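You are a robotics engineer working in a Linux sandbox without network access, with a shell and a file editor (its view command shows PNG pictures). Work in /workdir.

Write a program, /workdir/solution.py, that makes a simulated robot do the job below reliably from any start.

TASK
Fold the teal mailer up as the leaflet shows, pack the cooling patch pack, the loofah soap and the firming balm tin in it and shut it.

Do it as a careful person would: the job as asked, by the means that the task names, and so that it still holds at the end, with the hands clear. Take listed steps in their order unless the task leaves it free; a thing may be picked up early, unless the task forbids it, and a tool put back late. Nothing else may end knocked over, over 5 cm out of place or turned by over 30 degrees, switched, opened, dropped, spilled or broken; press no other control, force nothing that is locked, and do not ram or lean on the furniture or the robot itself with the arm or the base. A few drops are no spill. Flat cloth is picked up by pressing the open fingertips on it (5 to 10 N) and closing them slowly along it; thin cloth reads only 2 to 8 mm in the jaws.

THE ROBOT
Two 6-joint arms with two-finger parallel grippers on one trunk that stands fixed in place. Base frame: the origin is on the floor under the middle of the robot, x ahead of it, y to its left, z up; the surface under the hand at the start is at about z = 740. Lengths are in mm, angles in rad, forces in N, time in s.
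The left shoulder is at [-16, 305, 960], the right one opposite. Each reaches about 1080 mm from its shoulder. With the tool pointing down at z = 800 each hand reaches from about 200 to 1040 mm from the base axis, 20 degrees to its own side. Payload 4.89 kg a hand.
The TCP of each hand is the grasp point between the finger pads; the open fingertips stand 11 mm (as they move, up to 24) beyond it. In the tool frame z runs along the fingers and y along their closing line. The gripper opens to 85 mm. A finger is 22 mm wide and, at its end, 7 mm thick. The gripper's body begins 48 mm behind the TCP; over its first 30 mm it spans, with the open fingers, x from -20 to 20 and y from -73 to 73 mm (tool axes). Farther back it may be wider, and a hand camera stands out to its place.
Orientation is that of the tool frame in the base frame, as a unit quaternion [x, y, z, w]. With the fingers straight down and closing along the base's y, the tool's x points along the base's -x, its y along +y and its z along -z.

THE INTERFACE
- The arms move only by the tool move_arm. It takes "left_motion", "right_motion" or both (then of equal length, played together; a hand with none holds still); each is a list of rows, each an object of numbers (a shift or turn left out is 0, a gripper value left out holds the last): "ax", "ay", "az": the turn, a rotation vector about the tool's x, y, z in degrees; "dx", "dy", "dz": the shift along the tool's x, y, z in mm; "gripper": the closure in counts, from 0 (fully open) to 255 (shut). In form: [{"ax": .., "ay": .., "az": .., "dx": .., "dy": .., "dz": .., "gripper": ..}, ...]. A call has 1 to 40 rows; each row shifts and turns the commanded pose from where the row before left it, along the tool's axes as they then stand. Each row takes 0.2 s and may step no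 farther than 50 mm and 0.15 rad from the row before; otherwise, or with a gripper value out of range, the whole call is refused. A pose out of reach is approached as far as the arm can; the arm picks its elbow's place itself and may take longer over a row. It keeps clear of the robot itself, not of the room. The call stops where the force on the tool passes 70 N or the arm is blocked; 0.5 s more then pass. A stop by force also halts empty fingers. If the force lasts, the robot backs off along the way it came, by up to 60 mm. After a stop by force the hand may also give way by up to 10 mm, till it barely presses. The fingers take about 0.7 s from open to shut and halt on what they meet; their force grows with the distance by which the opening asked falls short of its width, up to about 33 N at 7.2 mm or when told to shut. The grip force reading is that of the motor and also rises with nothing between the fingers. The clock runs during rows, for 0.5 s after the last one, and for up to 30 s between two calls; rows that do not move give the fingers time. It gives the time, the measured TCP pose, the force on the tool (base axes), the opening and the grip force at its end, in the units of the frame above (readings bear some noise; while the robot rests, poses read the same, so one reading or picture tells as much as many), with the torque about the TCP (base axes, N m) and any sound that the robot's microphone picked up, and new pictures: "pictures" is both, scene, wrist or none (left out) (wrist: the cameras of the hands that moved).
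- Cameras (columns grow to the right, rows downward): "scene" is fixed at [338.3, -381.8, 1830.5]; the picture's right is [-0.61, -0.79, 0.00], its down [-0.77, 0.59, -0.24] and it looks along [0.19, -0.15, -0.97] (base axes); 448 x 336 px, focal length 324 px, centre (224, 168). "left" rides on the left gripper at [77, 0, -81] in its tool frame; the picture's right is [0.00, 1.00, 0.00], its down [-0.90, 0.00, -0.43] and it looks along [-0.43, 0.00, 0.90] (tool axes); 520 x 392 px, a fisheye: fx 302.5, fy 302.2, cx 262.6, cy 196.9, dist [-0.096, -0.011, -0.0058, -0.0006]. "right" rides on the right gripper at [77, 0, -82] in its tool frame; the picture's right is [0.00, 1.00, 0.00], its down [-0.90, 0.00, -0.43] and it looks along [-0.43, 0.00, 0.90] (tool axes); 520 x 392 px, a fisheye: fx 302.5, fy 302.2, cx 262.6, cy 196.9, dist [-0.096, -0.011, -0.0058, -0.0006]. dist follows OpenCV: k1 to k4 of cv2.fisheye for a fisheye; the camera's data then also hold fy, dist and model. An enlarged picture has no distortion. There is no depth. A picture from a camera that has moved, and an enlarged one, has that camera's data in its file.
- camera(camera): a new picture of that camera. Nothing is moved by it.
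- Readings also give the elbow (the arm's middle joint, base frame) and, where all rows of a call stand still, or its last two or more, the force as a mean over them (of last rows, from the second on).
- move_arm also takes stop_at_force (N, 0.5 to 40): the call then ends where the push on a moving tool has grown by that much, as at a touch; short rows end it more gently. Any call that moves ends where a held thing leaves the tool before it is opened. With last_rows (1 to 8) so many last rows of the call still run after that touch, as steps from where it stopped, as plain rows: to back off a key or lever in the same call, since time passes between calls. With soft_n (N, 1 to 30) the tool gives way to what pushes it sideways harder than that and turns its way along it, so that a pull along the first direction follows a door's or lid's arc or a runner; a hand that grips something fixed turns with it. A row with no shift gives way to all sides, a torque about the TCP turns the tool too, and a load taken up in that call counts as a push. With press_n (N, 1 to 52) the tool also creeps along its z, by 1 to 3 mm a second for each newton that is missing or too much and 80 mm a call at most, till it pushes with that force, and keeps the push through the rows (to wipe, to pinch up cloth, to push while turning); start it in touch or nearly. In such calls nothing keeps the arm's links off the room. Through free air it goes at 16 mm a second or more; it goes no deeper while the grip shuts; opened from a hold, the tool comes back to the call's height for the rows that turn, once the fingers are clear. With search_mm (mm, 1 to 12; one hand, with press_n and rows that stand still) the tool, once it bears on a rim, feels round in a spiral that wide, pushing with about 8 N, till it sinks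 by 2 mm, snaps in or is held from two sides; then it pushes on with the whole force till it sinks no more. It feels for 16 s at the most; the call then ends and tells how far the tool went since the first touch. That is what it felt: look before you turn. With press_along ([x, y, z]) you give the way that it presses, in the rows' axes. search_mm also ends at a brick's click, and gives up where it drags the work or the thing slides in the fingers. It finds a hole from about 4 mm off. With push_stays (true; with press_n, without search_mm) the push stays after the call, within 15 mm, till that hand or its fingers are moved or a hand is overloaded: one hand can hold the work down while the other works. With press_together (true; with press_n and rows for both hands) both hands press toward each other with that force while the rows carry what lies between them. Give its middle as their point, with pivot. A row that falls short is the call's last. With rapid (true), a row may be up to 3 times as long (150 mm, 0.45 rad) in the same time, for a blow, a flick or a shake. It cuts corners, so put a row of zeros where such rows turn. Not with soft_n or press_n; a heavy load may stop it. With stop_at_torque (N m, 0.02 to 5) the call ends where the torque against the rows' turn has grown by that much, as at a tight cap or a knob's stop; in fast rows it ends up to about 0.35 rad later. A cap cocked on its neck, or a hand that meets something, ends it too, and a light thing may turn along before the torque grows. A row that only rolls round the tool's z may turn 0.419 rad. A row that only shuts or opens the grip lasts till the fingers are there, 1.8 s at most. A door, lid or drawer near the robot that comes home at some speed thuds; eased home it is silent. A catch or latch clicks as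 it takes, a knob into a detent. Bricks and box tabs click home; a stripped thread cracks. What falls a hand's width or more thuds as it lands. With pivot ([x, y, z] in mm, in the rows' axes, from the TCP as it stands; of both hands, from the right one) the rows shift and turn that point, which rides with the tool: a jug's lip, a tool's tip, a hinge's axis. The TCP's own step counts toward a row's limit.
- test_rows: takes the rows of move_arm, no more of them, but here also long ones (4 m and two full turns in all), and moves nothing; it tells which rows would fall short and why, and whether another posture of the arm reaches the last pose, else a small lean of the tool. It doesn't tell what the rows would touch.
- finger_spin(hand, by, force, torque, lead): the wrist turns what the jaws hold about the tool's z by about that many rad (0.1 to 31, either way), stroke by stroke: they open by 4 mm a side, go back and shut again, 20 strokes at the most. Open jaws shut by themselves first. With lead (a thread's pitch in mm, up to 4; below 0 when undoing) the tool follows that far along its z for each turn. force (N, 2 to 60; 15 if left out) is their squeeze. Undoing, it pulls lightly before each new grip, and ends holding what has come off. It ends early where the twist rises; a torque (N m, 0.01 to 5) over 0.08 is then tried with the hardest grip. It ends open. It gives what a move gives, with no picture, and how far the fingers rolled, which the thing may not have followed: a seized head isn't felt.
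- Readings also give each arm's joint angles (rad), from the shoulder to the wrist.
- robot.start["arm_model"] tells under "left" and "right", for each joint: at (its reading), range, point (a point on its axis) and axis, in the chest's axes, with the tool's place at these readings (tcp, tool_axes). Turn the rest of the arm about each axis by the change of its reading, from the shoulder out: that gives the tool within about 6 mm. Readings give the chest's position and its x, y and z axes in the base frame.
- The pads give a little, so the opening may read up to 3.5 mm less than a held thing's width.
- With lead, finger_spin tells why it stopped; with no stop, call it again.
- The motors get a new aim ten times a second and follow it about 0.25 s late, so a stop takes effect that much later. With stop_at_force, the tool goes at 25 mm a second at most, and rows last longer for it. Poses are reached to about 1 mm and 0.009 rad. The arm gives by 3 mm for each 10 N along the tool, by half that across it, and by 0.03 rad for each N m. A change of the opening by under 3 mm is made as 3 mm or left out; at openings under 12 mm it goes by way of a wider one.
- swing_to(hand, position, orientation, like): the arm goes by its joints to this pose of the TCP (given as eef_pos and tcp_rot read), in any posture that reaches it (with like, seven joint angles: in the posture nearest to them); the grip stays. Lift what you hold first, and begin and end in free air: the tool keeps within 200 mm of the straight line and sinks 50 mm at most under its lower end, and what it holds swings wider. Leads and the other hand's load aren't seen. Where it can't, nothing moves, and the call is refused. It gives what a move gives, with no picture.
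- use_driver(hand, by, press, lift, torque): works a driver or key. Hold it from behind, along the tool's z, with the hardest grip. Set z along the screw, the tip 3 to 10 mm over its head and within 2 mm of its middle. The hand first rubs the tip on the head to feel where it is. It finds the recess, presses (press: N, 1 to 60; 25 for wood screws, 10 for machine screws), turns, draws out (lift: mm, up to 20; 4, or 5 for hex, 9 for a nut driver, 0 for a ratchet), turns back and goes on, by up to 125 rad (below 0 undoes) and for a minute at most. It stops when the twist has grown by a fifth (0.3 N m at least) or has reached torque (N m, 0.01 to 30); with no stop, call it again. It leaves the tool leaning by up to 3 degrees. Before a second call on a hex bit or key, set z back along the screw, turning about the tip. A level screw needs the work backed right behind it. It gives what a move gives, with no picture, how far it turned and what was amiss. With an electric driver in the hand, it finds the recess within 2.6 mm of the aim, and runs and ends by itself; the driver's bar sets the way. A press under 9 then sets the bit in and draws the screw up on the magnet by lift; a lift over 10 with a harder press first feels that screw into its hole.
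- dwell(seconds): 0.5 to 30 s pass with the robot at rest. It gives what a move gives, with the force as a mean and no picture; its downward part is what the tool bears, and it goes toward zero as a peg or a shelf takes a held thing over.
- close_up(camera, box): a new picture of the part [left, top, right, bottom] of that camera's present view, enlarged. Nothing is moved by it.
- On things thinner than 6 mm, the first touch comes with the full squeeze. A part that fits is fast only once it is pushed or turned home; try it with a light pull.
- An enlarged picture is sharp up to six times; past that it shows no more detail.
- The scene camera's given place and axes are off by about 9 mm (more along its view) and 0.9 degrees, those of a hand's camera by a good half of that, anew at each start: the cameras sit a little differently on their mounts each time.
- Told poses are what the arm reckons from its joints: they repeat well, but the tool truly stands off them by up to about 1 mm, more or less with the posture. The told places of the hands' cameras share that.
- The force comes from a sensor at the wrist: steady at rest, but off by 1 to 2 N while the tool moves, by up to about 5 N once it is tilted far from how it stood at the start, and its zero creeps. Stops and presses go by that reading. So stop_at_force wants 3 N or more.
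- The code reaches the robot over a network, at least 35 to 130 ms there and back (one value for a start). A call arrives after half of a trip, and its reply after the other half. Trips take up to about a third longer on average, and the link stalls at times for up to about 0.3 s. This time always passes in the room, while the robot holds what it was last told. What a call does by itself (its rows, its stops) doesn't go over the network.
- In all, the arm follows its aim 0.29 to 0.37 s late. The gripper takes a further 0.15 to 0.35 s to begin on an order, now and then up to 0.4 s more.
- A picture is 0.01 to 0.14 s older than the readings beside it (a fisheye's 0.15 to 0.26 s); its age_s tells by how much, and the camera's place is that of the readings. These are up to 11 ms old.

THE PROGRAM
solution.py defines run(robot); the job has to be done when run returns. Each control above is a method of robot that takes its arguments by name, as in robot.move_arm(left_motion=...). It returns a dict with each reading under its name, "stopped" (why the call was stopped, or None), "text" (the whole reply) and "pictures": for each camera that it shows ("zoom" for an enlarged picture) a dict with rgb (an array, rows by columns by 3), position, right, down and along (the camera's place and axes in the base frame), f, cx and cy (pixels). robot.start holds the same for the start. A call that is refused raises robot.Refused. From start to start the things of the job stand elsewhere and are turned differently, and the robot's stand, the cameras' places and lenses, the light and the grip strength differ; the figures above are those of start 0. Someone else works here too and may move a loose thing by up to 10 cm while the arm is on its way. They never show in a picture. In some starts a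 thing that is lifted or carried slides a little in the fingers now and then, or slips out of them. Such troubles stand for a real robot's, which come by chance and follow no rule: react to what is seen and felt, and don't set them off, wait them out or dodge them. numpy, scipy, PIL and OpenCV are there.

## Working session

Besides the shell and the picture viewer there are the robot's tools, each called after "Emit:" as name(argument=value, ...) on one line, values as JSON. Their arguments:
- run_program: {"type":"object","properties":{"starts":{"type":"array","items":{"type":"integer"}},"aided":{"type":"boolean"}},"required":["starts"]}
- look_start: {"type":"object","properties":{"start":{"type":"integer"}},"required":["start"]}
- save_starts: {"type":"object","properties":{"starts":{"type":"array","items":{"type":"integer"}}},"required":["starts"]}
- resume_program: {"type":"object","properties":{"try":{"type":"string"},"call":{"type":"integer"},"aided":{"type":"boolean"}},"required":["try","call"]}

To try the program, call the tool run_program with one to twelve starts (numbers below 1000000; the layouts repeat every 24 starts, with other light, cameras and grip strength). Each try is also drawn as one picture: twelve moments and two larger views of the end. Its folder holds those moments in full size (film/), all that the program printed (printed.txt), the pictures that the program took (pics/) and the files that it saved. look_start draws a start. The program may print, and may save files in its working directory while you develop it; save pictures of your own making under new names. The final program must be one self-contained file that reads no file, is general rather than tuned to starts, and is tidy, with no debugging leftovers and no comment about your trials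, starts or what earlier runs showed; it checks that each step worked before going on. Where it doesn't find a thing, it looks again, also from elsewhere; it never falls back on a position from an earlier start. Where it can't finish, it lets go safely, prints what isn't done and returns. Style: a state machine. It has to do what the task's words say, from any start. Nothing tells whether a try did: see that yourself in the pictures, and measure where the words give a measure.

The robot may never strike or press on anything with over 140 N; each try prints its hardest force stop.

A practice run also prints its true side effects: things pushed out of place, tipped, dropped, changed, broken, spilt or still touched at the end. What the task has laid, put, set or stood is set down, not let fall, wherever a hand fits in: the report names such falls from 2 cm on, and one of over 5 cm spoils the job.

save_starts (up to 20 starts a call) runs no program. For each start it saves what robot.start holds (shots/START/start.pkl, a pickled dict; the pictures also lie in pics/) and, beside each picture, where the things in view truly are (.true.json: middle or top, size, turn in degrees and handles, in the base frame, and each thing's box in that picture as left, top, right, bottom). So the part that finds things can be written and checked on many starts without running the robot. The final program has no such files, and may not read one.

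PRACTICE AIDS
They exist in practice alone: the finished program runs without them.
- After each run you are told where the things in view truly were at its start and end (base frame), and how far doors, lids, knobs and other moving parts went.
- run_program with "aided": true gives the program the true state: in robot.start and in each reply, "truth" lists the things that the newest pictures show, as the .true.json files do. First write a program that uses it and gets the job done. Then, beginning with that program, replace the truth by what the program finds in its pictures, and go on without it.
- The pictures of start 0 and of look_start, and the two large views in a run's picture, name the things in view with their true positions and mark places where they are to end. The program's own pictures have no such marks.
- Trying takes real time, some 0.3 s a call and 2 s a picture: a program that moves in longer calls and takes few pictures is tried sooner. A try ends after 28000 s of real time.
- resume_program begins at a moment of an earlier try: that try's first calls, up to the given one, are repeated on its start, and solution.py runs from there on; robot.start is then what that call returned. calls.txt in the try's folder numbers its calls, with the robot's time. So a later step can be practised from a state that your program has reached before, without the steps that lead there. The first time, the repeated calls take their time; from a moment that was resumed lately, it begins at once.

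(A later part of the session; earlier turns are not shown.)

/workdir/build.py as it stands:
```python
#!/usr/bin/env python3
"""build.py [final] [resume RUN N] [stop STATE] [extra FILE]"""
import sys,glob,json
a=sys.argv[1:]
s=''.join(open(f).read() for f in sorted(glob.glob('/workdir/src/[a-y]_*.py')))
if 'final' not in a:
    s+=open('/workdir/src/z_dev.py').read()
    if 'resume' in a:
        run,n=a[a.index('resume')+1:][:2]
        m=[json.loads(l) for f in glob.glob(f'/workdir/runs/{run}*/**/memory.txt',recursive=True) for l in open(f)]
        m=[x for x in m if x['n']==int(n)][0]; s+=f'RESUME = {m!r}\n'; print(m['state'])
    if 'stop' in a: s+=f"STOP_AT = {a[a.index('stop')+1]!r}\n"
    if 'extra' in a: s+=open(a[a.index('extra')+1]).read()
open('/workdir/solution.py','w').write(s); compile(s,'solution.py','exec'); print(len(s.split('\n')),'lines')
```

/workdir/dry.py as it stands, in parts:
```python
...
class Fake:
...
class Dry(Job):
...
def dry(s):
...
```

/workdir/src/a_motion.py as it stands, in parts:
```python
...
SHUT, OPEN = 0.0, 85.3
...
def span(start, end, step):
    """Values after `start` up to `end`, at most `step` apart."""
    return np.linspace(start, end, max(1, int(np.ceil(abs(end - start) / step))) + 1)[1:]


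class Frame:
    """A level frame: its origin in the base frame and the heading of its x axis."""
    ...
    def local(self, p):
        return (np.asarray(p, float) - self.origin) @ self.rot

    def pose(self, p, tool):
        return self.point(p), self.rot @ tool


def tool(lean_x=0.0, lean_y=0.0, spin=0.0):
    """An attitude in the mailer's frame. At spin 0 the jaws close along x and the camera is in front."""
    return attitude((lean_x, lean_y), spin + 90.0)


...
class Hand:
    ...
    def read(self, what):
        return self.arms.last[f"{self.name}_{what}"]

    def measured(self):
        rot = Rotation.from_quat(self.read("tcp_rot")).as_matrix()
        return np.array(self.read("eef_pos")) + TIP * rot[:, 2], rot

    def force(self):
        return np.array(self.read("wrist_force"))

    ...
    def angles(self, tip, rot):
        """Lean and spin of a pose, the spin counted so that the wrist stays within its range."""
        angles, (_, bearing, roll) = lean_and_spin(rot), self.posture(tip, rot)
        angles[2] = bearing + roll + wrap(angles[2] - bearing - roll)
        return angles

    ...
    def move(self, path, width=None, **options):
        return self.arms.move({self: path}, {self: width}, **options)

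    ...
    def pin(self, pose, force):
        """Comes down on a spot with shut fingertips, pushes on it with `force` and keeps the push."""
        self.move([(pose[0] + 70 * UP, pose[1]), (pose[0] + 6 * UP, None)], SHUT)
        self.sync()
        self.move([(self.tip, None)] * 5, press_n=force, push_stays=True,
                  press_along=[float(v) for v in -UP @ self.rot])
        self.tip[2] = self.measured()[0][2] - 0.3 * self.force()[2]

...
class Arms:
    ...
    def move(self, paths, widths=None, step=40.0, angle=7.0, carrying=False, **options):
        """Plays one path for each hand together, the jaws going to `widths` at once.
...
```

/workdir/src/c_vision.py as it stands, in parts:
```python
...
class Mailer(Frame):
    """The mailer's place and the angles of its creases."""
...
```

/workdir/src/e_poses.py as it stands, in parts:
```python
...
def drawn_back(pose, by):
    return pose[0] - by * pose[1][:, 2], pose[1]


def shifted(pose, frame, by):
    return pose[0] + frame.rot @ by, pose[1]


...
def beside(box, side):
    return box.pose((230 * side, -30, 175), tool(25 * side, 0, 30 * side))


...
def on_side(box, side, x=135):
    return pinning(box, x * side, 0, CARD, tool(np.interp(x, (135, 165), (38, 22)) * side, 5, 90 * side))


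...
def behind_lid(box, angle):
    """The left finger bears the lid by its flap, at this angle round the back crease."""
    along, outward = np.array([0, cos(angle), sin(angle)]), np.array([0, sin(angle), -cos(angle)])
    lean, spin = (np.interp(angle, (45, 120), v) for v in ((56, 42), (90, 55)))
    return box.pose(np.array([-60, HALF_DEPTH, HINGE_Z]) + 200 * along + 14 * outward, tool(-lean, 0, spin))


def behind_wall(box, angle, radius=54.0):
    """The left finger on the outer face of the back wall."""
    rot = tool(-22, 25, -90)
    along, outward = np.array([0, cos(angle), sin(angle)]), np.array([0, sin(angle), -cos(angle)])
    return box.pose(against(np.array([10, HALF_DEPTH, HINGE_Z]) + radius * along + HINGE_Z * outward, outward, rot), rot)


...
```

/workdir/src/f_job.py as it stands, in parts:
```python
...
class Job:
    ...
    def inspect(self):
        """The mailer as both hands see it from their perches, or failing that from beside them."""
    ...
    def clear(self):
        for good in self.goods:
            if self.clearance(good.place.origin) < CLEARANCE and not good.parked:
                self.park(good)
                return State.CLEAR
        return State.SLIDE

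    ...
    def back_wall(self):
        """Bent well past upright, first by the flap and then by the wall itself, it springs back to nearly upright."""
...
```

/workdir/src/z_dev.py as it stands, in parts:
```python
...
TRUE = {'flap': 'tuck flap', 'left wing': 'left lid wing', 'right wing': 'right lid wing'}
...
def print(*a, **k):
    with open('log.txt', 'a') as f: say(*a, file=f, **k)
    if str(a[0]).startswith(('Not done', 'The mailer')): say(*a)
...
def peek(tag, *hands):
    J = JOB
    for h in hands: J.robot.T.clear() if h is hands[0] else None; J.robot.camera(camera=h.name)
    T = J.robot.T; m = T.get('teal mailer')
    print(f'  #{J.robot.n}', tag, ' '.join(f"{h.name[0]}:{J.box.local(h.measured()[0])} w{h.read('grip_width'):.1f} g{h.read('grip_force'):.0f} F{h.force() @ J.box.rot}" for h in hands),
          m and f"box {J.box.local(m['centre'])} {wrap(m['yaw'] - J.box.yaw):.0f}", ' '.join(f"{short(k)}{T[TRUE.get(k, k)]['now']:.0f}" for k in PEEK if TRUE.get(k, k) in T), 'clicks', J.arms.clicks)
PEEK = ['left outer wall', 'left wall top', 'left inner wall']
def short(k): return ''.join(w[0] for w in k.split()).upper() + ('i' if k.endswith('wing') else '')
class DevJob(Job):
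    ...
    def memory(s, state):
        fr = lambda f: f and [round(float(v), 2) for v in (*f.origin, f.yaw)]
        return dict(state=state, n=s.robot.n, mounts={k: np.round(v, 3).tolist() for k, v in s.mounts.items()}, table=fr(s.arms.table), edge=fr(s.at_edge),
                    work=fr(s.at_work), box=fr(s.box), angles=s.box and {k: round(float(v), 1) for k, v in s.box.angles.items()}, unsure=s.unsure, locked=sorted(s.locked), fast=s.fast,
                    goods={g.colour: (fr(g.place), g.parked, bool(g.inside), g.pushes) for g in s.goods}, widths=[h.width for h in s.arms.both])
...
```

```bash
cd /workdir && sed -n 105,118p runs/053_start27/calls.txt | tr '\n' ';'; echo; sed -n 77,90p runs/053_start46/calls.txt | tr '\n' ';'; echo; cat > dry3.py <<'E'
import sys; A=sys.argv; sys.argv=['x']; __name__='m'
exec(open('/workdir/dry.py').read())
def at(run,n):
    m=[x for x in map(json.loads,open(f'/workdir/runs/{run}/memory.txt')) if x['n']>=n][0]
    f=Fake(int(run.split('start')[1])%24); J=f.job=Dry(f); J.arms.table=Frame(m['table'][:3],m['table'][3])
    J.at_edge=Mailer(m['edge'][:3],m['edge'][3]); J.at_work=Mailer(m['work'][:3],m['work'][3]); J.box=Mailer(m['box'][:3],m['box'][3],m['angles']); J.locked=set(m['locked'])
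    J.inspect(); f.log.clear(); return J,f
E
cat > /tmp/t14.py <<'E'
exec(open('/workdir/dry3.py').read())
for run,n in (('053_start27',105),('053_start32',99),('053_start46',77),('053_start45',79)):
    J,f=at(run,n); b=J.box; J.back_wall(); L=[e for e in f.log if e[2]=='left']
    print(run,len(L),np.array([e[3] for e in L]).min(0),'roll',np.array([e[4][2] for e in L])[::4])
E
python3 /tmp/t14.py; ls runs/053_start27/film
```

```text
105 250.3 s camera;106 253.6 s move_arm;107 255.7 s move_arm;108 257.4 s move_arm;109 261.7 s move_arm;110 270.3 s move_arm;111 277.4 s move_arm;112 281.9 s move_arm;113 290.4 s dwell;114 293.3 s move_arm;115 297.1 s move_arm;116 298.4 s move_arm;117 299.5 s move_arm;118 302.1 s move_arm;
77 174.3 s camera;78 178.6 s move_arm;79 180.7 s move_arm;80 182.5 s move_arm;81 186.9 s move_arm;82 195.7 s move_arm;83 202.8 s move_arm;84 207.4 s move_arm;85 216.0 s dwell;86 218.9 s move_arm;87 223.0 s move_arm;88 224.4 s move_arm;89 225.5 s move_arm;90 229.0 s move_arm;
053_start27 144 [198.  75.  91. 178.  53.] roll [ 10.  33.  49.  62.  87. 113. 141. 152. 154. 145. 139. 137. 136. 137. 141. 144. 149. 128. 100.  71.  42.  14. -15. -35. -28. -25. -24. -23. -22. -21. -23. -27. -34. -42. -18.  17.]
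053_start32 144 [180.  92.  89. 169.  33.] roll [  9.  33.  49.  63.  88. 114. 141. 152. 154. 145. 139. 137. 136. 137. 141. 144. 149. 129. 100.  72.  43.  14. -15. -34. -28. -25. -24. -23. -22. -21. -23. -27. -33. -41. -18.  17.]
053_start46 144 [200.  72.  94. 194.  46.] roll [  9.  32.  47.  61.  86. 112. 140. 151. 152. 144. 138. 136. 135. 137. 140. 144. 148. 128.  99.  70.  42.  13. -16. -36. -29. -26. -25. -24. -22. -22. -24. -28. -34. -43. -19.  16.]
053_start45 144 [183.  91.  85. 184.  42.] roll [ 10.  34.  50.  64.  89. 115. 142. 153. 154. 146. 139. 137. 136. 138. 141. 145. 150. 129. 101.  72.  44.  15. -14. -34. -27. -25. -23. -22. -21. -20. -22. -26. -32. -40. -17.  18.]
00_0s.png
01_18s.png
02_42s.png
03_66s.png
04_96s.png
05_127s.png
06_153s.png
07_196s.png
08_254s.png
09_324s.png
10_406s.png
11_483s.png
```

```bash
cd /workdir && cat > dev/w2.py <<'E'
PEEK[:] = ['back wall', 'lid', 'flap', 'left wing', 'right wing', 'left back ear']
def pk(tag, h): JOB.robot.camera(camera='scene'); T = dict(JOB.robot.T); peek(tag, h) if 0 else print(tag, JOB.box.local(h.measured()[0]), h.force() @ JOB.box.rot, ' '.join(f"{short(k)}{T[TRUE.get(k, k)]['now']:.0f}" for k in PEEK if TRUE.get(k, k) in T)); JOB.robot.T.clear()
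def back_wall(self):
    box, left, right = self.inspect(), self.left, self.right
    now = box.angles["back wall"]
    left.move([beside(box, -1), box.pose((-220, 120, 200), tool(-35))], SHUT)
    right.pin(on_side(box, 1, 165), 35); pk('pin', left)
    left.move([drawn_back(behind_lid(box, now - 15), 70)]); pk('pre', left)
    a0 = now - 22
    for a1 in (70, 100, 115, 125, 130, 135):
        left.move([behind_lid(box, a) for a in span(a0, a1, 7)], step=25); pk(f'a{a1}', left); a0 = a1
    left.move([behind_lid(box, a) for a in span(135, 58, 8)], step=25); pk('back', left)
    outside = shifted(behind_wall(box, 68), box, (0, 65, 0))
    left.move([shifted(outside, box, (-80, 0, 40)), outside], step=30); pk('outside', left)
    left.move([behind_wall(box, 68)], step=30); pk('68', left)
    left.move([behind_wall(box, a) for a in span(68, 100, 8)], step=7); pk('100', left)
    left.move([behind_wall(box, a) for a in span(100, 130, 8)], step=7); pk('130', left)
    left.move([behind_wall(box, 149, 40.5)], step=7); pk('149', left)
    raise SystemExit
DevJob.back_wall = back_wall
E
./build.py resume 053_start27 105 extra dev/w2.py
```

```text
BACK_WALL
1773 lines
```

Emit:
resume_program(try="053_start27", call=105, aided=true)

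```text
start 27: the program ran to its end; ended at 291 s after 33 calls; force stops 0; side effects: kit box back is still touched; kit box right inner is still touched; picture: runs/054_start27/film.png
truly, at the start (base frame, mm): teal mailer middle [766.0, -60.0, 741.0], turned -154.0 degrees; cooling patch pack middle [610.0, 188.0, 749.0], turned -83.0 degrees; teal mailer inside top [768.0, -64.0, 743.0], turned -154.0 degrees; loofah soap middle [520.0, 115.0, 750.0], turned 171.0 degrees; firming balm tin middle [1009.0, -318.0, 749.0], turned 73.0 degrees; wiring chart middle [803.0, 351.0, 873.0], turned 135.0 degrees; teal mailer right inner wall middle [595.0, -145.0, 741.0], turned to 0.0 degrees (shut 90.0, open 0.0); teal mailer right wall top middle [625.0, -131.0, 741.0], turned to 0.0 degrees (shut 90.0, open 0.0); teal mailer right outer wall middle [655.0, -115.0, 741.0], turned to -0.0 degrees (shut 90.0, open 0.0); teal mailer right back ear middle [701.0, -188.0, 741.0], turned to 0.0 degrees (shut 90.0, open 0.0); teal mailer right front ear middle [625.0, -35.0, 741.0], turned to -0.0 degrees (shut 90.0, open 0.0); teal mailer front wall middle [727.0, 17.0, 741.0], turned to 0.0 degrees (shut 90.0, open 0.0); teal mailer left front ear middle [830.0, 68.0, 741.0], turned to -0.0 degrees (shut 90.0, open 0.0); teal mailer right lid wing middle [750.0, -262.0, 741.0], turned to 0.0 degrees (shut 90.0, open 0.0); teal mailer back wall middle [805.0, -138.0, 741.0], turned to -0.0 degrees (shut 90.0, open 0.0); teal mailer left outer wall middle [877.0, -5.0, 741.0], turned to -0.0 degrees (shut 90.0, open 0.0)
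truly, at the end (base frame, mm): teal mailer middle [592.0, -106.0, 741.0], turned -46.0 degrees; cooling patch pack middle [577.0, 289.0, 749.0], turned -14.0 degrees; teal mailer inside top [595.0, -104.0, 743.0], turned -46.0 degrees; loofah soap middle [427.0, 228.0, 750.0], turned 153.0 degrees; firming balm tin middle [1009.0, -318.0, 749.0], turned 73.0 degrees; teal mailer right wall top middle [702.0, -220.0, 741.0], turned to -0.5 degrees (shut 90.0, open 0.0); teal mailer right inner wall middle [725.0, -243.0, 741.0], turned to 0.6 degrees (shut 90.0, open 0.0); teal mailer back wall middle [616.0, -83.0, 762.0], turned to 139.1 degrees (shut 90.0, open 0.0); teal mailer right outer wall middle [679.0, -195.0, 742.0], turned to 0.0 degrees (shut 90.0, open 0.0); teal mailer right back ear middle [698.0, -164.0, 762.0], turned to -4.1 degrees (shut 90.0, open 0.0); teal mailer lid middle [569.0, -129.0, 816.0], turned to 1.4 degrees (shut 90.0, open 0.0); teal mailer right front ear middle [628.0, -232.0, 770.0], turned to -1.1 degrees (shut 90.0, open 0.0); teal mailer right lid wing middle [642.0, -204.0, 817.0], turned to 0.0 degrees (shut 90.0, open 0.0); teal mailer front wall middle [548.0, -149.0, 771.0], turned to 80.8 degrees (shut 90.0, open 0.0); teal mailer left back ear middle [538.0, 1.0, 762.0], turned to -4.1 degrees (shut 90.0, open 0.0); teal mailer left lid wing middle [496.0, -54.0, 817.0], turned to 0.3 degrees (shut 90.0, open 0.0)
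truly, parts that move: teal mailer right inner wall turns from 90 (shut) to 0 (open) degrees: 0 at the start, 0 to 0.6 on the way, 0.6 at the end; teal mailer right wall top turns from 90 (shut) to 0 (open) degrees: 0 at the start, -0.5 to 0 on the way, -0.5 at the end; teal mailer right outer wall turns from 90 (shut) to 0 (open) degrees: -0 at the start, -0 to 0.9 on the way, 0 at the end; teal mailer right back ear turns from 90 (shut) to 0 (open) degrees: 0 at the start, -4.1 to 0 on the way, -4.1 at the end; teal mailer right front ear turns from 90 (shut) to 0 (open) degrees: -0 at the start, -5.9 to -0 on the way, -1.1 at the end; teal mailer front wall turns from 90 (shut) to 0 (open) degrees: 0 at the start, -3 to 137.7 on the way, 80.8 at the end; teal mailer left front ear turns from 90 (shut) to 0 (open) degrees: -0 at the start, -5.9 to -0 on the way, -1.1 at the end; teal mailer right lid wing turns from 90 (shut) to 0 (open) degrees: 0 at the start, 0 to 0 on the way, 0 at the end
```

```bash
cd /workdir && cat runs/054*/log.txt | cut -c1-200
```

```text
  #108 see at [ 591.7 -106.8] -46.1 n=340 0.94 err [ 0.4 -0.8] -0.1 FW81/81 BW36
pin [-222.1  119.8  200.7] [ 0.1 -2.5  0.6] BW37 L1 F1 LWi0 RWi0 LBE0
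pre [-119.2  249.3   99.2] [-0.  -3.5  0.7] BW37 L1 F1 LWi0 RWi0
a70 [-61.3 138.7 184.9] [-0.3 -1.6 -0.4] L4 F1 LWi0 RWi0 LBE0
a100 [-61.1  36.7 200.9] [-0.1 -1.1  0.4] BW94 L8 F1 LWi0 RWi0
a115 [-60.8 -14.8 188.8] [ 0.4 -0.6  0.1] BW109 L8 F1 LWi0 RWi0
a125 [-60.5 -45.8 173.5] [ 0.4 -0.9  0.5] L8 F1 LWi0 RWi0
a130 [-61.  -60.7 163.7] [ 0.3 -0.7  0.9] L7 F1 LWi0 RWi0
a135 [-61.1 -74.2 153.2] [ 1.4 -0.9  1.7] L7 F1 LWi0 RWi0
back [-61.1 174.9 164. ] [-0.6 -2.8  0.9] L1 F1 LWi0 RWi0 LBE0
outside [  9.1 150.8  48.1] [ 1.3 -0.1  0.2] BW63 L1 F1 LWi0 RWi0 LBE0
68 [ 9.2 86.4 48.2] [1.1 0.4 0. ] BW86 L1 F1 LWi0 RWi0 LBE0
100 [ 8.7 57.7 56.5] [ 0.9  0.7 -0.4] BW98 L2 F1 LWi0 RWi0 LBE0
130 [ 9.2 28.7 48.5] [1.2 2.7 0.4] BW128 L2 LWi0 RWi0 LBE0
149 [ 9.9 26.8 34.6] [ 0.3  2.5 13.3] BW139 L1 LWi0 RWi0 LBE-4
cpu 1
```

```bash
cd /workdir && ls && wc -l src/*.py
```

```text
__pycache__
build.py
dev
dry.py
dry2.py
dry3.py
mk.sh
mont.py
ortho.py
pics
rec_eval.py
rec_pert.py
runs
shots
solution.py
src
start0
stations.pkl
stations_old.pkl
sum.py
tables.pkl
tools_truth.py
vt.py
  246 src/a_motion.py
   91 src/b_card.py
  336 src/c_vision.py
  112 src/d_slide.py
  222 src/e_poses.py
  639 src/f_job.py
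  105 src/z_dev.py
 1751 total
```

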